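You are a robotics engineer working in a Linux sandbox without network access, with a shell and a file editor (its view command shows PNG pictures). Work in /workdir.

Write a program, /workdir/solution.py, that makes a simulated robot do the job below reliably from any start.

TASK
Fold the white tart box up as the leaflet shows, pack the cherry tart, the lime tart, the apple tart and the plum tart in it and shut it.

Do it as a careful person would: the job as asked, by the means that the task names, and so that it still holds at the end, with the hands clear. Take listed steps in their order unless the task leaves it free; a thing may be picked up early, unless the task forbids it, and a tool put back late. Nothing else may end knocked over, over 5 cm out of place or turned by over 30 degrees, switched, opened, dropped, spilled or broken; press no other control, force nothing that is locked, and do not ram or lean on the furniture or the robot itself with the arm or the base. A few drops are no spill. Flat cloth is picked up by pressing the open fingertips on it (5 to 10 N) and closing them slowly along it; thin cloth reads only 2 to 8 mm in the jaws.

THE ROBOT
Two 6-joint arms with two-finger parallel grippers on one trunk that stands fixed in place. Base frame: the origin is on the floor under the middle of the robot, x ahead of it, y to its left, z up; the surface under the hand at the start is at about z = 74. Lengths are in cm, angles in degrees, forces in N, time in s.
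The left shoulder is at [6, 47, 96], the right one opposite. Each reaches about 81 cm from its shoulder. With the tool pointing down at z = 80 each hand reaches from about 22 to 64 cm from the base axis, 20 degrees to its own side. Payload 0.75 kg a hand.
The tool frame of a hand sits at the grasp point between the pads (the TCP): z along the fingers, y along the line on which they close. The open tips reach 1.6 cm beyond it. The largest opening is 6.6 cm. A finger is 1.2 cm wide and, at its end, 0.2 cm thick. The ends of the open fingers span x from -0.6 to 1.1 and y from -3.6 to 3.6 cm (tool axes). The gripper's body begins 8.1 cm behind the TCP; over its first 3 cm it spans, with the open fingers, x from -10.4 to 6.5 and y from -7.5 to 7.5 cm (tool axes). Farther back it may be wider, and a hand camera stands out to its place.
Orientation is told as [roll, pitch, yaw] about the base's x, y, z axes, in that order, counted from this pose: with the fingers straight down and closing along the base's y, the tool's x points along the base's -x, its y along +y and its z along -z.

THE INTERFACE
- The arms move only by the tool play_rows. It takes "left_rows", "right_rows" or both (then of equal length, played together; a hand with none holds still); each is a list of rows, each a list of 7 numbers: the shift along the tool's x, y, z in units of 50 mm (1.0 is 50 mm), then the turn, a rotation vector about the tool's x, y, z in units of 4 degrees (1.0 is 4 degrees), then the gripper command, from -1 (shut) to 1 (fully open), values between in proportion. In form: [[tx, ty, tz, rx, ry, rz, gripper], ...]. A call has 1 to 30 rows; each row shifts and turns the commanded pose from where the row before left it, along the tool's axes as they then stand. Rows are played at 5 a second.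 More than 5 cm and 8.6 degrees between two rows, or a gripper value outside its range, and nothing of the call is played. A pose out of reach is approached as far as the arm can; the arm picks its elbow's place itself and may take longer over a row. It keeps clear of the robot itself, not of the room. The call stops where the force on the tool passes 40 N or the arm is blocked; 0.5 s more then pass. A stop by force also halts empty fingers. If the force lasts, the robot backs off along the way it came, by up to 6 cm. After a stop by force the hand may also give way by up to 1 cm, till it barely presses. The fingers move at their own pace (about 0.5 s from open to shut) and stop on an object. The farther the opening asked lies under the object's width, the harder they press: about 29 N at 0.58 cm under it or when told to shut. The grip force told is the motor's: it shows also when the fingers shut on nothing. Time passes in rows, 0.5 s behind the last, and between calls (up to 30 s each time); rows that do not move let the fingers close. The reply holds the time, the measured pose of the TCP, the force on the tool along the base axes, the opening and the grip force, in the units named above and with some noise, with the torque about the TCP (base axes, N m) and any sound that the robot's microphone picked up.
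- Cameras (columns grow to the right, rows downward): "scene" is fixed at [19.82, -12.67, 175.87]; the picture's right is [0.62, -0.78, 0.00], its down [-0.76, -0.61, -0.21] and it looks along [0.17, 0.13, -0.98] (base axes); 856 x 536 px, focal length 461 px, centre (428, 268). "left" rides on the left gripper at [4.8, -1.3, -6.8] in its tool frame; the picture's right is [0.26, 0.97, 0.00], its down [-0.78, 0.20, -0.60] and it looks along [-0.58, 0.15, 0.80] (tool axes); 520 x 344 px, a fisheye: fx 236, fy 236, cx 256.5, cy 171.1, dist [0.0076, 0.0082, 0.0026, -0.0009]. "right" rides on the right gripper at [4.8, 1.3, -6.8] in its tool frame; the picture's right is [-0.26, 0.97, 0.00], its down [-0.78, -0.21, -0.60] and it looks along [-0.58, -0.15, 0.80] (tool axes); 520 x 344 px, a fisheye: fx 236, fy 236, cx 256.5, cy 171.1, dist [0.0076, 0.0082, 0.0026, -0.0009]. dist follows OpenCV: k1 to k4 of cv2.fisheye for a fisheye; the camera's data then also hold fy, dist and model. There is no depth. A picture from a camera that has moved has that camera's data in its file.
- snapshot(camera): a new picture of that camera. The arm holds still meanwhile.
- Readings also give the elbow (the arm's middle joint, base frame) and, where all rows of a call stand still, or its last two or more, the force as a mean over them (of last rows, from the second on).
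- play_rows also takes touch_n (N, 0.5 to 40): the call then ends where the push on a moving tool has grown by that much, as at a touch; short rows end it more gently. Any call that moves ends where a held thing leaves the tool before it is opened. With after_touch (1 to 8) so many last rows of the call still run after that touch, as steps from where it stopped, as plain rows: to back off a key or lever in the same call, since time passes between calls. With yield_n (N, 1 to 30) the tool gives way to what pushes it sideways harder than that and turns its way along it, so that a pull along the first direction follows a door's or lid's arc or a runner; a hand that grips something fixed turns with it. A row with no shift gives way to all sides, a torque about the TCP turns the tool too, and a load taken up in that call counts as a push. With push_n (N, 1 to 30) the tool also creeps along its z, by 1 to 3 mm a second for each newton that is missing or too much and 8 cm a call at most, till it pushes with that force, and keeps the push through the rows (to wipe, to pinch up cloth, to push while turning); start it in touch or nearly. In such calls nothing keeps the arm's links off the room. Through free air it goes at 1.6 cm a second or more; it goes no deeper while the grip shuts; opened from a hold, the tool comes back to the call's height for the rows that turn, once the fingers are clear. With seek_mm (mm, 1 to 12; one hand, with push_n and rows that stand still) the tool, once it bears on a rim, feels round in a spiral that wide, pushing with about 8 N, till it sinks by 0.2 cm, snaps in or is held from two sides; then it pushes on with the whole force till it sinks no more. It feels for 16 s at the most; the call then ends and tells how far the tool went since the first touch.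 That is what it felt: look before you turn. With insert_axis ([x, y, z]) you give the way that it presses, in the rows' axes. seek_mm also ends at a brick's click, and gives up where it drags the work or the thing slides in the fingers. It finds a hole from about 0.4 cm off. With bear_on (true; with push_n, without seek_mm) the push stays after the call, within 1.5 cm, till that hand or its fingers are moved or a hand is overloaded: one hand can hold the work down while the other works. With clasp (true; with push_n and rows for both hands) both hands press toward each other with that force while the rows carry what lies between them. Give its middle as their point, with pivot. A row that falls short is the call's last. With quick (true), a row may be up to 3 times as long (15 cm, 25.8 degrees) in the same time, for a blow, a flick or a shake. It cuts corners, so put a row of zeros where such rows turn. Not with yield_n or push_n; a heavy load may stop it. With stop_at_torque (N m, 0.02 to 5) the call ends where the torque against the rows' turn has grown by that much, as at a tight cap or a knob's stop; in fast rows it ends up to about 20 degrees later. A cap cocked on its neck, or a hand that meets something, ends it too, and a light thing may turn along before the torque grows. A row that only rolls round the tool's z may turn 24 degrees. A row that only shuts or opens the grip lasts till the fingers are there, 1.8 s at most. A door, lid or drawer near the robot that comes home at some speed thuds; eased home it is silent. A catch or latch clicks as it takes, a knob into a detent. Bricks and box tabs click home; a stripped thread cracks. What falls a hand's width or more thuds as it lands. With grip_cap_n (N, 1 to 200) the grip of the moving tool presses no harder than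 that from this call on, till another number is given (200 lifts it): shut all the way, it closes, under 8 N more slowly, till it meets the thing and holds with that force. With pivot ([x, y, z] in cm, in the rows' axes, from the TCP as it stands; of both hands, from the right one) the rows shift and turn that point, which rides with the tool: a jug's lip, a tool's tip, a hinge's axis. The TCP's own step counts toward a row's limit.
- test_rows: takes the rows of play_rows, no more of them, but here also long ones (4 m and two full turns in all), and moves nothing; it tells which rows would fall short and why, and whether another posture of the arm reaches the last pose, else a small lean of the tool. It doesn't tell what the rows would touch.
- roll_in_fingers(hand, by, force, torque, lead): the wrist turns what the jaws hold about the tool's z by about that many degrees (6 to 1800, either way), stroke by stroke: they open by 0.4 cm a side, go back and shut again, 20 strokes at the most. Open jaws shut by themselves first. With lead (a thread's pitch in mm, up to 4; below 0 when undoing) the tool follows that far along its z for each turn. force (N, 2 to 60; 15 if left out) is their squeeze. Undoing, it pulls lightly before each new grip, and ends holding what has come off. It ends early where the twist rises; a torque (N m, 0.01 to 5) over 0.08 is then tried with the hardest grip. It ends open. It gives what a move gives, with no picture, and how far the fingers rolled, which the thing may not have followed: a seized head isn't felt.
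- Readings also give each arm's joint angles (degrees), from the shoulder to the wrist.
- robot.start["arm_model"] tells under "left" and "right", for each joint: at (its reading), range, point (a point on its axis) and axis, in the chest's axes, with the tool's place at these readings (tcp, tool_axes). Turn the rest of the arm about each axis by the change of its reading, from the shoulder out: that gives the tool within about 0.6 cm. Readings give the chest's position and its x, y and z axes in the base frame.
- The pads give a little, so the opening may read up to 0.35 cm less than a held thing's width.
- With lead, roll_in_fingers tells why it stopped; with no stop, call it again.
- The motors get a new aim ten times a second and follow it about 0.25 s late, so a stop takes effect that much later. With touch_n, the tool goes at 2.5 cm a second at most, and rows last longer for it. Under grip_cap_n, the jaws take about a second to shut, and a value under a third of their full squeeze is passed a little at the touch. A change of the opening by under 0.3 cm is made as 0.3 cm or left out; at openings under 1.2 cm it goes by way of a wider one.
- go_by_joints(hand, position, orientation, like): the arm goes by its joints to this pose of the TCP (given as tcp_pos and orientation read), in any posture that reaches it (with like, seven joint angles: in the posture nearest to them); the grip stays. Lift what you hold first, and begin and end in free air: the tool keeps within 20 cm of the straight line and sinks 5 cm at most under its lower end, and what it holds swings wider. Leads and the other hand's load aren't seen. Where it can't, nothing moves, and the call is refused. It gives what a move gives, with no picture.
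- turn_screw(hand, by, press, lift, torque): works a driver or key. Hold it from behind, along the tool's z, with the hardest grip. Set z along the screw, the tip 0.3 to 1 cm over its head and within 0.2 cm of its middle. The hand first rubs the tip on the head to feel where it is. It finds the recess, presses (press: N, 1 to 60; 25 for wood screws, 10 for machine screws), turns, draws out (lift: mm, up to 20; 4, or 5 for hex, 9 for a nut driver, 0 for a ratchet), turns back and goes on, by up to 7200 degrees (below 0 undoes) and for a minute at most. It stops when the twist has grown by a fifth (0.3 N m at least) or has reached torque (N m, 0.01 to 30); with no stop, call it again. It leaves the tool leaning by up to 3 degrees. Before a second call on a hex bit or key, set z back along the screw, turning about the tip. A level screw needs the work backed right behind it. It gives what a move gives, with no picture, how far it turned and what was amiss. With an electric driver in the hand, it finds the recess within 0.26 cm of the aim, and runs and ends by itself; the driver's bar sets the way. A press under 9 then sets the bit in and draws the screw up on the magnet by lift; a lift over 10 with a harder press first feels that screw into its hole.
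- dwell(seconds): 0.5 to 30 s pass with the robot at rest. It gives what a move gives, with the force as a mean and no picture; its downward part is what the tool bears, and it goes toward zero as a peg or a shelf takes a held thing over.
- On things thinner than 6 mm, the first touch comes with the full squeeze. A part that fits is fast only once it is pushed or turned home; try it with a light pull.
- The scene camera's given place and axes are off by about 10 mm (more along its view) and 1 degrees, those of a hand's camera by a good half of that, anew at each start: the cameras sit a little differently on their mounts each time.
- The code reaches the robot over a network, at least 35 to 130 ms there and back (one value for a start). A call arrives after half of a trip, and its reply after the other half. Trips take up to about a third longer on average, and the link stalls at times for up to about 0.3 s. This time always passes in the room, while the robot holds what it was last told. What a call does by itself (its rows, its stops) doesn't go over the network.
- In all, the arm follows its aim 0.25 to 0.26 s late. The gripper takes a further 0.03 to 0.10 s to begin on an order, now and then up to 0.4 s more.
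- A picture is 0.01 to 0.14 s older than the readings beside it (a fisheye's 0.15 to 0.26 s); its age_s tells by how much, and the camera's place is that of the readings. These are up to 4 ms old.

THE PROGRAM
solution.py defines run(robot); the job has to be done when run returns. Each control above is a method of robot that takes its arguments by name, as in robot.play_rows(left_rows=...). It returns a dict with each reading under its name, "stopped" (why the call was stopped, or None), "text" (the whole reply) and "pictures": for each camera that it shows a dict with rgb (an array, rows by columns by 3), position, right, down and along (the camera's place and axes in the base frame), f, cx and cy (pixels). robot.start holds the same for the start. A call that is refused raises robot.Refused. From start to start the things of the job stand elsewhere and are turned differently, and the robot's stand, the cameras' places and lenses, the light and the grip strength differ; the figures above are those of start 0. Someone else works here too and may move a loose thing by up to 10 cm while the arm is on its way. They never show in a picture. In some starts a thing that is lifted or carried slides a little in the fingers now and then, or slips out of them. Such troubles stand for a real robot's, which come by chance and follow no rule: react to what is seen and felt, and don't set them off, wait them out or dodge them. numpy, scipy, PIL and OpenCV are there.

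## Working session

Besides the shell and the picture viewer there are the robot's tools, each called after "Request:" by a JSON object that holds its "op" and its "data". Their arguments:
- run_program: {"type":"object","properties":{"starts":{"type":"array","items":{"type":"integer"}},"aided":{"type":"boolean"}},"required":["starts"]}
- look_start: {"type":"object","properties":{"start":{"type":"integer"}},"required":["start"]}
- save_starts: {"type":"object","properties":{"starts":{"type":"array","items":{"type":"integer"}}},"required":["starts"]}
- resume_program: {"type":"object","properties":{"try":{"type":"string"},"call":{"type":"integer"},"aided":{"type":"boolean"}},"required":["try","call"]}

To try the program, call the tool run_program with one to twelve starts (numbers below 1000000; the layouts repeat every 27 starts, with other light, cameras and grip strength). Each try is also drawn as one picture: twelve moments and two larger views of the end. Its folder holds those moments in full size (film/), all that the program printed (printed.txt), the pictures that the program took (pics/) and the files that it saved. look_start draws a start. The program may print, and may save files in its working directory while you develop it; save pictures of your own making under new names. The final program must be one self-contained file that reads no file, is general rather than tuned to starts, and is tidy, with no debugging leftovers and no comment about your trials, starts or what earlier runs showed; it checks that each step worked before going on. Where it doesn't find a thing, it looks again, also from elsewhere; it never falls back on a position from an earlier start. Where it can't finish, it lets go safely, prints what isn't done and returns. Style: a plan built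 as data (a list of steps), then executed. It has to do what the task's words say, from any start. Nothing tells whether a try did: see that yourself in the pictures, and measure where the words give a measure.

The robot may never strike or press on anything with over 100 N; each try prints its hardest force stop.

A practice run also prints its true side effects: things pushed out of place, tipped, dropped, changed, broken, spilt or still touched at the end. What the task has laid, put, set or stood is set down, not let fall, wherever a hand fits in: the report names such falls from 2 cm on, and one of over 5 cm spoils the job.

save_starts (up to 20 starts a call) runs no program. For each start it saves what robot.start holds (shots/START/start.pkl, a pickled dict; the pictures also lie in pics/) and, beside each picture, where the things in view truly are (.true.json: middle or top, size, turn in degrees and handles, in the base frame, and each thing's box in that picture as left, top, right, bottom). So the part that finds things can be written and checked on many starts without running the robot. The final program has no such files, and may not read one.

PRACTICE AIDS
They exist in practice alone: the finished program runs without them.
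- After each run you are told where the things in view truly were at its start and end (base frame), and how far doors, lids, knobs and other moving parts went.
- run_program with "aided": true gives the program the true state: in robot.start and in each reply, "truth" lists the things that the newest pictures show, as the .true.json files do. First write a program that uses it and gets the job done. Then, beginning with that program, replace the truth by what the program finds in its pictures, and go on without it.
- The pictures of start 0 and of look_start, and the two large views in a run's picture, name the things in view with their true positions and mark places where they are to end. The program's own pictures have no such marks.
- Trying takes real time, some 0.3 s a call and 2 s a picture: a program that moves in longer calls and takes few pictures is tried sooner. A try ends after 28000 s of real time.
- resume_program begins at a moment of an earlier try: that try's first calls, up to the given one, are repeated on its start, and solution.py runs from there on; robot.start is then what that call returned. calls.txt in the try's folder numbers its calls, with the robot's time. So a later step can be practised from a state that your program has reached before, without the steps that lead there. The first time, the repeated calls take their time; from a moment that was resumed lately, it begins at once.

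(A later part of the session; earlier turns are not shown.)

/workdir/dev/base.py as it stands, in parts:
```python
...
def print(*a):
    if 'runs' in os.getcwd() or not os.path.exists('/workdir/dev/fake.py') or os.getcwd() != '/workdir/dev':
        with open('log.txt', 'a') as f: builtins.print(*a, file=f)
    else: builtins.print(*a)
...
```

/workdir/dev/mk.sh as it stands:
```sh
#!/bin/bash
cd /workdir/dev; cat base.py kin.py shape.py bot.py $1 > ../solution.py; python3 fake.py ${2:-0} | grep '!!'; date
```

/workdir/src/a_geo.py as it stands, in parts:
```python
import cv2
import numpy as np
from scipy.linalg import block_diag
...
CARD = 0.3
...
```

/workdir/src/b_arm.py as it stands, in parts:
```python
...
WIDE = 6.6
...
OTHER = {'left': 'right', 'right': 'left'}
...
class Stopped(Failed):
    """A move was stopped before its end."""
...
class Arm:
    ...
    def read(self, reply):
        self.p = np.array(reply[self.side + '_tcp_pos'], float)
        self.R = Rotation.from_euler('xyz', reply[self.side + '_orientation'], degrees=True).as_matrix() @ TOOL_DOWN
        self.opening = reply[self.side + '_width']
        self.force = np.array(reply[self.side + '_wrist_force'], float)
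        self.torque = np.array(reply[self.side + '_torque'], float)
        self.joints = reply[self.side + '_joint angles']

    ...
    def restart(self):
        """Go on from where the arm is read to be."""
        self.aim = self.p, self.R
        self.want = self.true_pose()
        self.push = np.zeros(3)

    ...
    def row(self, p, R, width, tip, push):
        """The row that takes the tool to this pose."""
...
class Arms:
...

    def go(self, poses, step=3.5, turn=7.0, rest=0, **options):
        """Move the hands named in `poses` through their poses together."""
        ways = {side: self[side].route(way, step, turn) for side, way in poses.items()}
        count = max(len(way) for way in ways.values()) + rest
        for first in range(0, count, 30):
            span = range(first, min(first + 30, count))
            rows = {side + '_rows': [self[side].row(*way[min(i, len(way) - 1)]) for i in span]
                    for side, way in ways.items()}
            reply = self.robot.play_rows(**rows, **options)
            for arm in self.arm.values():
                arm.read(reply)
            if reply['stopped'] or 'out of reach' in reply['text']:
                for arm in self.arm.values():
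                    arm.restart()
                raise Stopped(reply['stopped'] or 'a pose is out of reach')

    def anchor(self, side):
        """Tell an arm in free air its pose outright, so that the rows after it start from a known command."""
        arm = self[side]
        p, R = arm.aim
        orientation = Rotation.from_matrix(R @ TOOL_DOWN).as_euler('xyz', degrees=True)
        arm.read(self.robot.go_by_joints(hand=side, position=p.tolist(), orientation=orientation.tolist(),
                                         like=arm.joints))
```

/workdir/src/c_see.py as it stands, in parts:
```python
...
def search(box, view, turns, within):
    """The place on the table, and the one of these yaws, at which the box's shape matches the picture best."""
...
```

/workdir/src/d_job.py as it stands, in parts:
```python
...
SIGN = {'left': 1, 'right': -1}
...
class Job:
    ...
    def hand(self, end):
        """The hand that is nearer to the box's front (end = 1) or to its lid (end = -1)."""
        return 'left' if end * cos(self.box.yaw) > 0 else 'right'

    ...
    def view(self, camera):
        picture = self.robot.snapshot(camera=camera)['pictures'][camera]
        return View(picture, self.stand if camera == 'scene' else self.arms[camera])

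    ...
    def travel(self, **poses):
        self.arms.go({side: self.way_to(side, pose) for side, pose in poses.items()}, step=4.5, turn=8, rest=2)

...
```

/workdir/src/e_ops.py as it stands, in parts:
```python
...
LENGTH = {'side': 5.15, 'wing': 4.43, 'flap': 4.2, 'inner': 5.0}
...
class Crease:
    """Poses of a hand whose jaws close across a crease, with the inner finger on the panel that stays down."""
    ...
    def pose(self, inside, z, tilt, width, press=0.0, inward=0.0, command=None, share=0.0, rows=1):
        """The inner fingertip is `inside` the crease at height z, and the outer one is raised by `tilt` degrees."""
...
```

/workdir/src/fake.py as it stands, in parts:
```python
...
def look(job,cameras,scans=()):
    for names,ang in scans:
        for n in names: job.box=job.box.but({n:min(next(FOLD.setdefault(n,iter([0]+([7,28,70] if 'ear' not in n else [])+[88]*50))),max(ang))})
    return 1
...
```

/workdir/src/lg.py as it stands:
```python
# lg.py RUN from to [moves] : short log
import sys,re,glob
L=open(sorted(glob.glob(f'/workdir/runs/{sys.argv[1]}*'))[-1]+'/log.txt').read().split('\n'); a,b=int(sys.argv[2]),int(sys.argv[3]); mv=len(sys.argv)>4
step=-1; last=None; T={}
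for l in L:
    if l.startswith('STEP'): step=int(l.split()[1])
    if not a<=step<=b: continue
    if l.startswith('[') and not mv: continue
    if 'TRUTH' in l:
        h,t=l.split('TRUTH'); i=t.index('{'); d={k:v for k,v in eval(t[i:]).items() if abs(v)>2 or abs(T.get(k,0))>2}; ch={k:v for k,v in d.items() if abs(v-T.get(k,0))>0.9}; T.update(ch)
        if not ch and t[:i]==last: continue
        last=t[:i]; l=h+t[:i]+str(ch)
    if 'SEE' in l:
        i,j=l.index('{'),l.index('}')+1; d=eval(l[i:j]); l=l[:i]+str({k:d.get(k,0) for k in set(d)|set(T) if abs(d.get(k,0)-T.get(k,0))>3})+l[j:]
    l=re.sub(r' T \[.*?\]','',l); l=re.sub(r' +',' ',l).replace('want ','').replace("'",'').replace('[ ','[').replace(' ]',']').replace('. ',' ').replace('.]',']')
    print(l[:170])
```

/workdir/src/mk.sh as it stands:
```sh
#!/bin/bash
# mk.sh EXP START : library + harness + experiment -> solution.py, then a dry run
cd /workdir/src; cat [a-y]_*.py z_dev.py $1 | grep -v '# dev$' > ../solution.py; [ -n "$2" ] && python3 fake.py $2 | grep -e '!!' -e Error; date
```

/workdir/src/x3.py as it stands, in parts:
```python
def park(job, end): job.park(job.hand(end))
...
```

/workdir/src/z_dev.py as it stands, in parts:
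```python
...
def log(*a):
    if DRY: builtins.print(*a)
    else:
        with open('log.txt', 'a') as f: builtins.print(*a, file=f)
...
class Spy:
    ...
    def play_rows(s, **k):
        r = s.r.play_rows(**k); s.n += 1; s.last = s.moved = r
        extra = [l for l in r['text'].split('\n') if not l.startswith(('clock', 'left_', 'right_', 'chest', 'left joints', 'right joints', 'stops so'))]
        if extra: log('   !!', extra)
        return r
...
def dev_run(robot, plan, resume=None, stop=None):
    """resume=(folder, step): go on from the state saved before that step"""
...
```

```bash
cd /workdir/src && for s in 16 19; do python3 lg.py 045_start$s 2 10 | grep -v "SEE.*{} \|stroke"; python3 lg.py 045_start$s 11 12 1; done
```

```text
STEP 2 after call 18 t=25 crease_panel [inner, 22, 90, 1, 0]
 [21] left ([41.5, 3.8, 74.2], 2.0, 0) {}
 [26] left ([41.6, 3.7, 74.2], 2.0, 0) {}
 [31] left ([41.7, 3.6, 74.2], 2.0, 0) {}
 [36] left ([41.7, 3.4, 74.2], 2.0, 0) {}
 [41] left ([41.7, 3.3, 74.2], 2.0, 0) {}
 [46] left ([41.7, 3.1, 74.2], 2.0, 0) {}
 [51] left ([41.8, 3.0, 74.2], 2.0, 0) {inner: 2.8}
 [56] left ([41.8, 2.9, 74.2], 2.0, 0) {inner: 4.2}
 [61] left ([41.9, 2.8, 74.2], 2.0, 0) {inner: 15.4}
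 [66] left ([41.9, 2.6, 74.2], 2.0, 0) {inner: 27.2}
STEP 3 after call 67 t=115 drag_box [38.3, 2.5]
 [70] left ([38.5, 2.5, 74.2], 1.0, 0) {}
STEP 4 after call 71 t=126 crease_panel [side+, 76, 160, 1, 6.5, 1]
 [79] left ([38.6, 2.5, 74.2], 2.0, 0) {}
 [84] left ([38.8, 2.3, 74.2], 4.0, 0) {side+: 15.6}
 [89] left ([38.8, 2.0, 74.2], 7.0, 0) {side+: 32.6}
 [94] right ([38.9, 2.0, 74.2], 7.0, 0) {side+: 138.3, front ear+: -7.5, back ear+: -7.5}
 [96] left ([38.6, 1.9, 74.2], 7.0, 0) {side+: 75.8, front ear+: -1.0, back ear+: -1.1}
 [101] right ([38.5, 1.9, 74.1], 8.0, 0) {side+: 158.7, front ear+: -69.6, back ear+: -69.6}
 [103] left ([38.2, 1.8, 74.1], 8.0, 0) {side+: 89.7, front ear+: -32.1, back ear+: -32.1}
 SEE [38.08 1.65 8.4] {front ear+: 0, back ear+: 0} 0.64
 [108] right ([38.2, 1.8, 74.1], 8.0, 0) {side+: 159.6, front ear+: -73.9, back ear+: -73.9}
 [110] left ([38.0, 1.8, 74.2], 8.0, 0) {side+: 93.2, front ear+: -38.2, back ear+: -38.2}
 SEE [37.97 1.64 8.7] {front ear+: 0, back ear+: 0} 0.64
STEP 5 after call 111 t=203 drag_box [39.2, 2.5]
 [114] left ([39.2, 2.5, 74.2], 1.0, 0) {}
 SEE [39.17 2.46 1.65] {front ear+: 0, inner: 30.3, back ear+: 0} 0.58
STEP 6 after call 115 t=212 crease_panel [side-, 76, 160, 1, 5, 1]
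 SEE [39.1 2.41 1.69] {front ear+: 0, inner: 30.6, back ear+: 0, side-: 9.7} 0.57
 [123] left ([39.3, 2.4, 74.2], 1.0, 0) {side-: 20.1}
 SEE [39.25 2.33 1.69] {front ear+: 0, inner: 30.4, back ear+: 0} 0.61
 [128] left ([39.6, 2.3, 74.2], 1.0, 0) {side-: 29.7}
 SEE [39.48 2.23 1.64] {front ear+: 0, inner: 30.3, back ear+: 0} 0.65
 [133] left ([39.9, 2.3, 74.2], 1.0, 0) {side-: 37.3}
 SEE [39.77 2.19 1.58] {front ear+: 0, back ear+: 0} 0.65
 [138] right ([40.0, 2.2, 74.1], 1.0, 0) {side-: 128.5}
 [140] left ([40.5, 2.1, 74.2], 1.0, 0) {side-: 70.0}
 SEE [40.44 1.97 1.29] {front ear+: 0, back ear+: 0} 0.71
 [145] right ([40.6, 2.0, 74.1], 1.0, 0) {side-: 145.2, front ear-: -23.7, back ear-: -23.6}
 [147] left ([41.1, 2.0, 74.1], 1.0, 0) {side+: 92.3, side-: 81.9, front ear-: -5.5, back ear-: -5.5}
 SEE [41.03 1.87 0.93] {front ear+: 0, back ear-: 0, back ear+: 0, front ear-: 0, side-: 68.4} 0.69
 [152] right ([41.2, 1.9, 74.1], 1.0, 0) {side-: 146.3, front ear-: -27.4, back ear-: -27.4}
 [154] left ([41.7, 1.9, 74.1], 0.0, 0) {side-: 85.0, front ear-: -9.0, back ear-: -8.9}
 SEE [41.61 1.72 0.58] {front ear+: 0, inner: 30.3, back ear-: 0, back ear+: 0, front ear-: 0} 0.72
 [159] right ([41.7, 1.8, 74.1], 0.0, 0) {side-: 151.3, front ear-: -45.9, back ear-: -45.8}
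 [161] left ([42.3, 1.7, 74.2], 0.0, 0) {side-: 88.3, front ear-: -20.3, back ear-: -20.3}
 SEE [42.23 1.54 0.43] {front ear+: 0, inner: 30.3, back ear-: 0, back ear+: 0, front ear-: 0} 0.73
STEP 7 after call 162 t=300 fold_ears [1]
 SEE [42.28 1.67 0.39] {front ear+: -20.1, back ear-: 0, back ear+: 0} 0.7
 [171] right ([42.4, 1.7, 74.1], 0.0, 0) {side+: 87.5, front ear+: -140.0}
 [177] right ([42.4, 1.7, 74.1], 0.0, 0) {side+: 93.0, side-: 86.0, front ear-: 138.8}
 [179] right ([42.4, 1.8, 74.1], 0.0, 0) {side-: 81.9, front ear-: 172.0}
 [182] left ([42.2, 1.5, 74.1], 0.0, 0) {side-: 84.0, front ear+: -80.9, front ear-: 93.8}
 SEE [42.17 1.44 0.05] {front ear+: 31.0, back ear-: 0, back ear+: 0} 0.67
 [189] right ([42.3, 1.5, 74.1], 0.0, 0) {side+: 90.7, front ear+: -140.0}
 [191] right ([42.3, 1.5, 74.1], 0.0, 0) {side+: 91.7}
 [194] left ([42.1, 1.3, 74.1], 0.0, 0) {front ear+: -83.1}
 SEE [42.11 1.28 0.07] {front ear+: 104.6, back ear-: 0, back ear+: 0} 0.67
STEP 8 after call 195 t=374 fold_ears [-1]
 SEE [42.14 1.29 0.13] {front ear+: 104.6, back ear+: -22.3} 0.74
 [204] left ([42.2, 1.3, 74.1], 0.0, 0) {side+: 86.6, back ear+: -140.0}
 [210] left ([42.2, 1.3, 74.1], 0.0, 0) {side+: 92.9, side-: 85.5, back ear-: 136.7}
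 [212] left ([42.2, 1.3, 74.2], 0.0, 0) {side-: 83.5, back ear+: -80.7, back ear-: 172.0}
 [215] left ([42.0, 1.6, 74.2], 0.0, 0) {side-: 84.7, back ear-: 94.0}
 SEE [42.04 1.56 0.74] {front ear+: 104.7, back ear+: 35.1} 0.69
 [222] left ([42.1, 1.6, 74.1], 0.0, 0) {side+: 90.1, back ear+: -140.0}
 [224] left ([42.1, 1.7, 74.1], 1.0, 0) {}
 [227] left ([42.0, 1.8, 74.1], 1.0, 0) {back ear+: -83.0}
 SEE [42 1.8 1.31] {front ear+: 104.8, back ear+: 34.3} 0.69
 [234] left ([42.0, 1.8, 74.1], 1.0, 0) {back ear+: -140.0}
 [236] left ([42.1, 1.9, 74.1], 1.0, 0) {side+: 88.2}
 RETRY the ears would not stay in
FAILED the ears would not stay in

STEP 2 after call 18 t=24 crease_panel [inner, 22, 90, 1, 0]
 [21] left ([40.7, 3.7, 74.2], 0.0, 0) {}
 [26] left ([40.7, 3.7, 74.2], -1.0, 0) {}
 [31] left ([40.8, 3.6, 74.2], -1.0, 0) {}
 [36] left ([41.0, 3.2, 74.2], -1.0, 0) {inner: 13.5}
 [41] left ([41.1, 3.1, 74.2], -1.0, 0) {rim: 2.8, inner: 23.0}
 SEE [41.2 3.22 -0.85] {inner: 26.2} 0.86
STEP 3 after call 42 t=68 drag_box [38.3, 2.5]
 [45] left ([38.3, 2.3, 74.2], 0.0, 0) {}
 SEE [38.42 2.59 0.27] {inner: 26.7} 0.87
STEP 4 after call 46 t=78 crease_panel [side+, 76, 160, 1, 6.5, 1]
 SEE [38.41 2.54 0.29] {inner: 26.1} 0.86
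 [54] left ([38.2, 2.3, 74.2], 1.0, 0) {side+: 4.5}
 SEE [38.35 2.46 1.38] {inner: 26.1} 0.85
 [59] left ([38.1, 2.0, 74.2], 5.0, 0) {side+: 23.9}
 SEE [38.26 2.15 4.72] {inner: 26.7} 0.88
 [64] left ([38.2, 1.9, 74.2], 6.0, 0) {side+: 37.9}
 SEE [38.27 2.08 6.35] {inner: 26.8} 0.89
 [69] right ([38.3, 1.8, 74.2], 6.0, 0) {side+: 138.0, front ear+: -6.9, back ear+: -6.8}
 [71] left ([38.1, 1.8, 74.2], 6.0, 0) {side+: 75.6, back ear+: -1.2}
 SEE [38.26 1.97 6.49] {inner: 26.5, front ear+: 0} 0.94
 !! [stopped in row 8 (left hand): the held thing left the tool; the commanded pose is now the measured one]
 RETRY stopped in row 8 (left hand): the held thing left the tool; the commanded pose is now the measured one
 [82] left ([34.6, 0.4, 74.2], 14.0, 0) {side+: 82.6, front ear+: -8.5, back ear+: -8.5}
 SEE [34.8 0.44 14] {back ear+: 0, inner: 26.2, front ear+: 0} 0.83
 !! [stopped in row 9 (left hand): the held thing left the tool; the commanded pose is now the measured one]
 RETRY stopped in row 9 (left hand): the held thing left the tool; the commanded pose is now the measured one
 [93] left ([31.2, -1.5, 74.2], 22.0, 0) {side+: 86.8, front ear+: -20.1, back ear+: -20.2}
 SEE [31.87 -1.26 20.94] {side+: 90.7, back ear+: 0, inner: 26.2, front ear+: 0} 0.65
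 !! [stopped in row 8 (left hand): the held thing left the tool; the commanded pose is now the measured one]
 RETRY stopped in row 8 (left hand): the held thing left the tool; the commanded pose is now the measured one
 [104] left ([28.5, -3.2, 74.2], 28.0, 0) {}
 SEE [28.86 -3.02 27.74] {back ear+: 0, front ear+: 0} 0.78
 !! ["left hand out of reach, approached as far as the arm can: row 11 (row 11: the arm would meet the robots body; short by 0.5 cm and 5.0 degrees)"]
 RETRY a pose is out of reach
 !! ["left hand out of reach, approached as far as the arm can: row 3 (row 3: the arm would meet the robots body; short by 0.5 cm and 0.0 degrees)"]
 !! ["left hand out of reach, approached as far as the arm can: row 4 (row 4: the arm would meet the robots body; short by 0.3 cm and 0.0 degrees)"]
FAILED a pose is out of reach
```

```bash
cd /workdir/src && grep CAL ../runs/045_start16/log.txt ../runs/045_start19/log.txt ../runs/035_start19/log.txt; python3 lg.py 045_start16 2 2 1 | sed -n '2,10p;50,66p'; echo; python3 lg.py 038_start19 7 7 1 | sed -n '2,11p'; python3 lg.py 045_start19 4 4 1 | grep -B4 -A7 -m1 'held thing'; grep -c . ../runs/045_start19/calls.txt
```

```text
../runs/045_start16/log.txt:   CAL [48.61  0.09 10.27] 0.85 [ 0.1 -0.2 -0.  -0.2  0.7  0.4  0.  -0.3 -0.1 -0.6 -0.  -0.3  0.2  0.2  0.5] [ 0.2  0.   0.2 -1.4 -0.   0.7  0.   0.2  0.   0.1  0.3 -0.4  0.1 -0.6  0.7]
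../runs/045_start19/log.txt:   CAL [46.4   0.99 -1.13] 0.86 [ 1.5  0.  -0.2 -3.7  1.3 -0.   0.3  0.2  0.2  0.8 -0.5 -0.9 -0.3  0.2  0. ] [ 0.2 -0.3 -0.   0.7 -1.6  0.4 -0.3 -0.  -0.1 -0.4 -0.   0.2  0.3 -1.   0.4]
../runs/035_start19/log.txt:   CAL [46.4   0.99 -1.18] 0.86 [ 1.5  0.1 -0.3 -3.8  1.5  0.   0.3  0.2  0.1  0.8 -0.5 -0.9 -0.4  0.3  0.1] [ 0.2 -0.2 -0.   0.7 -1.6  0.4 -0.3 -0.  -0.1 -0.4 -0.   0.2  0.3 -1.   0.4]
[19] t=27 r [-15.95 -34.11 21.6] off [0.11 -0.15 0.1] r [0 -0.3 0.2] F [4 3 -1] w 6.6 gf 0.0
[20] t=31 l [-0.45 8.2 12.6] off [0.06 0.04 0.07] r [0.1 -0.2 -0.1] F [-6 6 1] w 6.6 gf 0.0
 [21] left ([41.5, 3.8, 74.2], 2.0, 0) {}
 SEE [41.4 3.7 2.59] {} 0.71
 stroke 1 0 44
[23] t=34 l [0 13.69 0.26] off [-0.27 0.21 0.02] r [0.4 0.2 -0.2] F [0 -2 23] w 6.58 gf 0.1
[24] t=37 l [0 12.9 0.3] off [-0.22 -0.05 -0.09] r [-1 1.2 1] F [-6 10 18] w 4.82 gf 0.0
[25] t=40 l [0 4.9 11] off [0.04 -0.03 0.11] r [-0.1 -0.2 -0] F [-5 6 0] w 6.58 gf 0.1
 [26] left ([41.6, 3.7, 74.2], 2.0, 0) {}
[59] t=102 l [-0 12.89 0.3] off [-0.16 0.12 0.12] r [-0.8 0.7 1.4] F [-8 13 21] w 5.33 gf 7.7
[60] t=106 l [-0 4.9 11] off [0.07 0.08 0.1] r [-0.2 -0.2 0.2] F [-5 6 -1] w 6.56 gf 0.1
 [61] left ([41.9, 2.8, 74.2], 2.0, 0) {inner: 15.4}
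 SEE [41.77 2.64 2.22] {} 0.74
 stroke 1 0 44
[63] t=108 l [-0 13.52 0.26] off [-0.16 0.2 0.02] r [0.4 0.2 -0.1] F [-1 -2 22] w 6.54 gf 0.0
[64] t=111 l [-0 12.73 0.3] off [-0.13 0.14 0.1] r [-0.8 0.7 1.4] F [-7 11 22] w 5.0 gf 7.5
[65] t=115 l [0 4.9 11] off [-0.04 0.04 0.08] r [-0.1 0 0.1] F [-4 7 0] w 6.54 gf 0.1
 [66] left ([41.9, 2.6, 74.2], 2.0, 0) {inner: 27.2}
 SEE [41.84 2.52 2.11] {} 0.74

[137] t=264 r [-15.07 -32.09 21.6] off [-0.08 -0.07 0.25] r [-0 -0.4 0.2] F [3 1 -0] w 6.39 gf 0.0
[138] t=267 l [-0.45 8.2 12.6] off [0.11 -0.05 0.22] r [0 -0.3 0.3] F [-3 4 2] w 6.6 gf 0.1
 [139] left ([41.1, 1.2, 74.2], 1.0, 0) {side+: 82.8, side-: 86.0, front ear+: 92.5, front ear-: 93.4, back ear+: 92.5, back ear-: 93.9}
 SEE [41.29 1.34 1.61] {} 0.93
 stroke 1 0 44
[141] t=270 l [0 13.69 0.26] off [-0.19 0.34 0.05] r [0.4 0.3 0.2] F [-1 1 22] w 6.57 gf 0.1
[142] t=273 l [0 12.9 0.3] off [0.07 -0.12 0.14] r [-1.9 1.4 1.2] F [-4 10 19] w 4.68 gf 0.0
[143] t=276 l [0 4.9 11] off [0.06 -0.19 0.08] r [-0.3 -0.5 -0] F [-1 1 0] w 6.6 gf 0.1
 [144] left ([40.5, 0.5, 74.2], 0.0, 0) {inner: 9.1}
 SEE [40.62 0.7 0.26] {} 0.94
 SEE [38.26 1.97 6.49] {front ear+: 0, inner: 26.5} 0.94
 stroke -1 0 44
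[73] t=127 l [4.36 6.5 0.26] off [0.17 0.25 0.1] r [0.2 -0 -0.1] F [-3 1 19] w 6.57 gf 0.0
[74] t=130 l [3.57 6.5 0.3] off [0.07 0.19 0.05] r [-0.8 0.7 1.2] F [6 -6 17] w 2.64 gf 6.3
 !! [stopped in row 8 (left hand): the held thing left the tool; the commanded pose is now the measured one]
[75] t=133 l [3.57 6.5 0.3] off [0.72 0.24 0.67] r [-0.9 -0.5 1.2] F [-0 1 3] w 1.65 gf 4.7
 RETRY stopped in row 8 (left hand): the held thing left the tool; the commanded pose is now the measured one
[76] t=137 l [1.12 6.3 13] off [-0.25 -0.53 0.74] r [-1.2 0.4 -0.5] F [-1 1 -3] w 2.82 gf 0.1
[78] t=140 r [-15.22 -31.6 25.81] off [0.31 0.09 0.66] r [0.5 -1.1 -0.2] F [-0 1 -3] w 6.6 gf 0.1
[80] t=142 r [-14.91 -31.48 21.6] off [-0.14 -0.07 -0.06] r [-0 -0.2 0.1] F [0 0 2] w 6.6 gf 0.0
[81] t=145 l [2.45 6.05 12.6] off [-0.05 -0.15 0.14] r [-0.2 -0.3 0] F [-5 7 0] w 6.6 gf 0.0
 [82] left ([34.6, 0.4, 74.2], 14.0, 0) {side+: 82.6, front ear+: -8.5, back ear+: -8.5}
113
```

```bash
cd /workdir/src && python3 - <<'E'
s=open('b_arm.py').read()
a=s.index("        count = max(len(way) for way in ways.values()) + rest"); b=s.index("    def anchor")
s=s[:a]+'''        first, count = 0, max(len(way) for way in ways.values()) + rest
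        while first < count:
            span = range(first, min(first + 30, count))
            rows = {side + '_rows': [self[side].row(*way[min(i, len(way) - 1)]) for i in span]
                    for side, way in ways.items()}
            reply = self.robot.play_rows(**rows, **options)
            for arm in self.arm.values():
                arm.read(reply)
            stopped = reply['stopped'] or ('a pose is out of reach' if 'out of reach' in reply['text'] else '')
            if folding and 'left the tool' in stopped:    # card that gives way in the jaws feels like a lost load
                first += int(re.search(r'row (\\d+)', stopped)[1])
                for side in ways:
                    self[side].aim = self[side].p, self[side].R
            elif stopped:
                for arm in self.arm.values():
                    arm.restart()
                raise Stopped(stopped)
            else:
                first = span.stop

'''+s[b:]
s=s.replace("def go(self, poses, step=3.5, turn=7.0, rest=0, **options):","def go(self, poses, step=3.5, turn=7.0, rest=0, folding=True, **options):")
open('b_arm.py','w').write(s)
s=open('a_geo.py').read()
s=s.replace("import cv2\n","import re\n\nimport cv2\n",1); open('a_geo.py','w').write(s)
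E
cat > x8.py <<'E'
def probe(job, name, end, station, finger):
    side, length = job.hand(end), LENGTH[name.strip('+-')]
    job.park(OTHER[side])
    job.travel(**{side: Crease(job.box, name, station, finger).pose(9, 11, 0, WIDE)})
    for level, share in ((-1.8, .12), (-2.6, .12), (-3.4, .12), (-4.2, .12), (-5, .12)):
        job.look(SIGN)
        c = Crease(job.box, name, station, finger); inside = WIDE - .6 - length
        log('LEVEL', name, level)
        job.arms.go({side: [c.pose(inside, 2, level, WIDE), c.pose(inside, CARD + .4, level, WIDE, rows=2), c.pose(inside, CARD, level, WIDE, 14, share=share, rows=3)]})
        job.arms.go({side: [c.pose(inside, CARD, level, inside + length, 14, command=inside + length - .8, share=share, rows=3)]}, rest=2, grip_cap_n=12)
        job.arms.go({side: [c.pose(inside, CARD, 3, inside + length, 14, 2, command=inside + length - .8, rows=2)]}, rest=1, grip_cap_n=12)
        job.view(OTHER[side])
        job.arms.go({side: [c.pose(inside, CARD, 0, WIDE, 8, rows=3), c.pose(9, 11, 0, WIDE)]}, rest=2)
PLAN = [(find_box,), (drag_box, 38.5, 3), (probe, 'inner', 1, 0, 1), (probe, 'side+', 1, 6.5, -1)]
def run(robot): dev_run(robot, PLAN)
E
./mk.sh x8.py 19
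```

```text
!! sim time 108.80000000000005
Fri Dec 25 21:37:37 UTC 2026
```

Request:
{"op": "run_program", "data": {"starts": [16,9], "aided": true}}

```text
start 16: the program ran to its end; ended at 180 s after 128 calls; force stops 1, the hardest at 40 N; side effects: none; picture: runs/046_start16/film.png
truly, at the start (base frame, cm): white tart box middle [48.7, 0.1, 74.1], turned -170.0 degrees; cherry tart middle [42.4, 27.7, 74.9], turned 16.0 degrees; white tart box inside top [48.7, -0.1, 74.3], turned -170.0 degrees; lime tart middle [43.8, -39.7, 74.9], turned 109.0 degrees; apple tart middle [60.5, 24.3, 74.9], turned 118.0 degrees; plum tart middle [54.1, -40.0, 74.9], turned -162.0 degrees; white tart box right front ear middle [36.3, 8.8, 74.1], turned to -0.0 degrees (shut 90.0, open 0.0); white tart box inner wall middle [45.8, 16.3, 74.1], turned to -0.0 degrees (shut 90.0, open 0.0); white tart box wall top middle [46.3, 13.5, 74.1], turned to -0.0 degrees (shut 90.0, open 0.0); white tart box front wall middle [46.8, 10.7, 74.1], turned to -0.0 degrees (shut 90.0, open 0.0); white tart box right side middle [38.1, -1.7, 74.1], turned to -0.0 degrees (shut 90.0, open 0.0); white tart box right back ear middle [39.9, -12.3, 74.1], turned to 0.0 degrees (shut 90.0, open 0.0); white tart box right lid wing middle [42.8, -22.5, 74.1], turned to 0.0 degrees (shut 90.0, open 0.0); white tart box back wall middle [50.5, -10.5, 74.1], turned to -0.0 degrees (shut 90.0, open 0.0); white tart box left front ear middle [57.4, 12.5, 74.1], turned to -0.0 degrees (shut 90.0, open 0.0); white tart box lid middle [52.2, -20.5, 74.1], turned to 0.0 degrees (shut 90.0, open 0.0)
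truly, at the end (base frame, cm): white tart box middle [39.2, -0.7, 74.2], turned -179.0 degrees; cherry tart middle [42.4, 27.7, 74.9], turned 16.0 degrees; white tart box inside top [39.2, -0.8, 74.3], turned -179.0 degrees; lime tart middle [43.8, -39.7, 74.9], turned 109.0 degrees; apple tart middle [60.5, 24.3, 74.9], turned 118.0 degrees; plum tart middle [54.1, -40.0, 74.9], turned -162.0 degrees; white tart box left front ear middle [49.7, 10.4, 74.2], turned to 0.1 degrees (shut 90.0, open 0.0); white tart box left side middle [50.0, -0.4, 74.2], turned to 0.1 degrees (shut 90.0, open 0.0); white tart box front wall middle [39.0, 10.1, 74.2], turned to -0.1 degrees (shut 90.0, open 0.0); white tart box wall top middle [38.9, 13.0, 74.2], turned to -0.4 degrees (shut 90.0, open 0.0); white tart box inner wall middle [38.8, 15.8, 74.2], turned to 0.5 degrees (shut 90.0, open 0.0); white tart box left back ear middle [50.2, -11.0, 74.2], turned to 0.1 degrees (shut 90.0, open 0.0); white tart box back wall middle [39.5, -11.4, 74.2], turned to 0.0 degrees (shut 90.0, open 0.0); white tart box right front ear middle [28.3, 9.8, 74.2], turned to 0.0 degrees (shut 90.0, open 0.0); white tart box right side middle [28.5, -0.9, 74.2], turned to 0.1 degrees (shut 90.0, open 0.0); white tart box right lid wing middle [30.1, -22.2, 74.2], turned to 0.3 degrees (shut 90.0, open 0.0)
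truly, parts that move: white tart box right front ear turns from 90 (shut) to 0 (open) degrees: -0 at the start, -0 to -0 on the way, 0 at the end; white tart box inner wall turns from 90 (shut) to 0 (open) degrees: -0 at the start, -0 to 5.4 on the way, 0.5 at the end; white tart box wall top turns from 90 (shut) to 0 (open) degrees: -0 at the start, -0.6 to 4.8 on the way, -0.4 at the end; white tart box front wall turns from 90 (shut) to 0 (open) degrees: -0 at the start, -0.2 to -0 on the way, -0.1 at the end; white tart box right side turns from 90 (shut) to 0 (open) degrees: -0 at the start, -0 to 0.1 on the way, 0.1 at the end; white tart box right back ear turns from 90 (shut) to 0 (open) degrees: 0 at the start, 0 to 0 on the way, 0 at the end; white tart box right lid wing turns from 90 (shut) to 0 (open) degrees: 0 at the start, 0 to 0.3 on the way, 0.3 at the end; white tart box back wall turns from 90 (shut) to 0 (open) degrees: -0 at the start, -0 to -0 on the way, 0 at the end
FAILED a pose is out of reach

start 9: the program ran to its end; ended at 118 s after 95 calls; force stops 0; side effects: none; picture: runs/046_start9/film.png
truly, at the start (base frame, cm): white tart box middle [42.2, 9.3, 74.1], turned 153.0 degrees; cherry tart middle [38.5, 33.3, 74.9], turned 79.0 degrees; white tart box inside top [42.1, 9.2, 74.3], turned 153.0 degrees; lime tart middle [36.6, -36.9, 74.9], turned -73.0 degrees; apple tart middle [49.7, 30.9, 74.9], turned -56.0 degrees; plum tart middle [64.0, -34.5, 74.9], turned -98.0 degrees; white tart box lid middle [32.6, -9.3, 74.1], turned to 0.0 degrees (shut 90.0, open 0.0); white tart box left lid wing middle [41.1, -14.0, 74.1], turned to 0.0 degrees (shut 90.0, open 0.0); white tart box lid flap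 middle [28.2, -17.9, 74.1], turned to 0.0 degrees (shut 90.0, open 0.0); white tart box right lid wing middle [23.9, -5.1, 74.1], turned to 0.0 degrees (shut 90.0, open 0.0); white tart box back wall middle [37.3, -0.2, 74.1], turned to -0.0 degrees (shut 90.0, open 0.0); white tart box left back ear middle [46.8, -5.1, 74.1], turned to 0.0 degrees (shut 90.0, open 0.0); white tart box right back ear middle [27.8, 4.8, 74.1], turned to 0.0 degrees (shut 90.0, open 0.0); white tart box right front ear middle [37.6, 23.8, 74.1], turned to -0.0 degrees (shut 90.0, open 0.0); white tart box right side middle [32.7, 14.2, 74.1], turned to -0.0 degrees (shut 90.0, open 0.0); white tart box front wall middle [47.1, 18.9, 74.1], turned to -0.0 degrees (shut 90.0, open 0.0)
truly, at the end (base frame, cm): white tart box middle [35.5, 0.2, 74.1], turned -172.0 degrees; cherry tart middle [38.5, 33.3, 74.9], turned 79.0 degrees; white tart box inside top [35.6, 0.1, 74.3], turned -172.0 degrees; lime tart middle [36.6, -36.9, 74.9], turned -73.0 degrees; apple tart middle [49.7, 30.9, 74.9], turned -56.0 degrees; plum tart middle [64.0, -34.5, 74.9], turned -98.0 degrees; white tart box front wall middle [34.0, 10.9, 74.2], turned to 0.1 degrees (shut 90.0, open 0.0); white tart box wall top middle [33.6, 13.7, 74.2], turned to -0.3 degrees (shut 90.0, open 0.0); white tart box left front ear middle [44.6, 12.4, 74.2], turned to 0.2 degrees (shut 90.0, open 0.0); white tart box left side middle [46.2, 1.8, 74.2], turned to 0.2 degrees (shut 90.0, open 0.0); white tart box inner wall middle [33.2, 16.5, 74.2], turned to 0.5 degrees (shut 90.0, open 0.0); white tart box right front ear middle [23.4, 9.4, 74.2], turned to 0.0 degrees (shut 90.0, open 0.0); white tart box right side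 middle [24.9, -1.3, 74.2], turned to 0.1 degrees (shut 90.0, open 0.0); white tart box back wall middle [37.1, -10.4, 74.1], turned to 0.0 degrees (shut 90.0, open 0.0); white tart box left back ear middle [47.6, -8.8, 74.2], turned to 0.1 degrees (shut 90.0, open 0.0); white tart box right lid wing middle [29.0, -22.2, 74.2], turned to 0.2 degrees (shut 90.0, open 0.0)
truly, parts that move: white tart box lid turns from 90 (shut) to 0 (open) degrees: 0 at the start, 0 to 0 on the way, 0 at the end; white tart box left lid wing turns from 90 (shut) to 0 (open) degrees: 0 at the start, 0 to 0.4 on the way, 0.4 at the end; white tart box lid flap turns from 90 (shut) to 0 (open) degrees: 0 at the start, 0 to 0.3 on the way, 0.3 at the end; white tart box right lid wing turns from 90 (shut) to 0 (open) degrees: 0 at the start, 0 to 0.2 on the way, 0.2 at the end; white tart box back wall turns from 90 (shut) to 0 (open) degrees: -0 at the start, -0.1 to 0.1 on the way, 0 at the end; white tart box left back ear turns from 90 (shut) to 0 (open) degrees: 0 at the start, 0 to 0.1 on the way, 0.1 at the end; white tart box right back ear turns from 90 (shut) to 0 (open) degrees: 0 at the start, 0 to 0 on the way, 0 at the end; white tart box right front ear turns from 90 (shut) to 0 (open) degrees: -0 at the start, -0 to 0.1 on the way, 0 at the end
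```

```bash
cd /workdir/runs && python3 - <<'E'
import re
for s in (16,9):
    L=open(f'046_start{s}/log.txt').read().split('\n')
    for i,l in enumerate(L):
        if l.startswith('LEVEL'):
            M=[m for m in L[i+1:i+7] if m.startswith('[')]; T=[m for m in L[i+1:i+7] if 'TRUTH' in m]
            f=lambda m: ' '.join(re.search(r' r \[(.*?)\].* T \[(.*?)\] w (\S+) gf (\S+)',m).group(3,4))
            print(s,l[6:],re.sub(' +',' ',' | '.join(re.search(r' r (\[.*?\]).* T (\[.*?\])',M[0]).groups())),'|',f(M[1]),'|',f(M[2]),T[0].split('TRUTH')[1][:80])
E
```

```text
16 inner -1.8 [ 0.3 0.2 -0.1] | [-0.82 -0.08 -0.05] | 5.74 9.3 | 5.72 10.4  ([38.6, 3.1, 74.2], 1.0, 0) {'rim': 3.8, 'inner': 3.1}
16 inner -2.6 [ 0.4 0.2 -0.2] | [ 0.34 -0.15 0.26] | 5.78 10.4 | 5.75 9.9  ([38.6, 3.1, 74.1], 1.0, 0) {'rim': 4.8, 'inner': 4.2}
16 inner -3.4 [ 0.4 0.1 -0.4] | [ 0.86 -0.03 0.27] | 5.6 8.0 | 5.22 0.0  ([38.7, 3.0, 74.1], 1.0, 0) {'rim': 2.6, 'inner': 4.6}
16 inner -4.2 [ 0.4 0.2 -0.3] | [ 0.6 -0.12 0.17] | 5.42 7.0 | 5.08 0.2  ([38.9, 2.4, 74.2], 1.0, 0) {}
16 inner -1.8 [ 0.2 0.2 -0.3] | [-0.7 -0.01 -0.03] | 5.78 9.8 | 5.75 9.5  ([39.0, 1.8, 74.1], 1.0, 0) {'rim': 4.0, 'inner': 3.4}
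16 inner -2.6 [ 0.4 0.3 -0.2] | [ 0.45 -0.02 0.14] | 5.78 9.6 | 5.74 9.7  ([39.1, 1.7, 74.1], 1.0, 0) {'rim': 4.6, 'inner': 3.9}
16 inner -3.4 [ 0.4 -0. -0.3] | [ 0.63 -0.1 0.13] | 5.57 8.0 | 5.12 0.0  ([39.2, 1.6, 74.1], 1.0, 0) {'rim': 1.6, 'inner': 5.4}
16 inner -4.2 [ 0.2 -0. -0.1] | [ 0.75 -0.04 0.23] | 5.36 4.6 | 5.12 0.1  ([39.4, 1.0, 74.2], 2.0, 0) {}
16 inner -5 [ 0.3 -0. -0.3] | [ 0.79 -0.11 0.29] | 5.29 3.6 | 5.06 0.2  ([39.3, 0.2, 74.2], 2.0, 0) {}
Traceback (most recent call last):
  File "<stdin>", line 8, in <module>
IndexError: list index out of range
```

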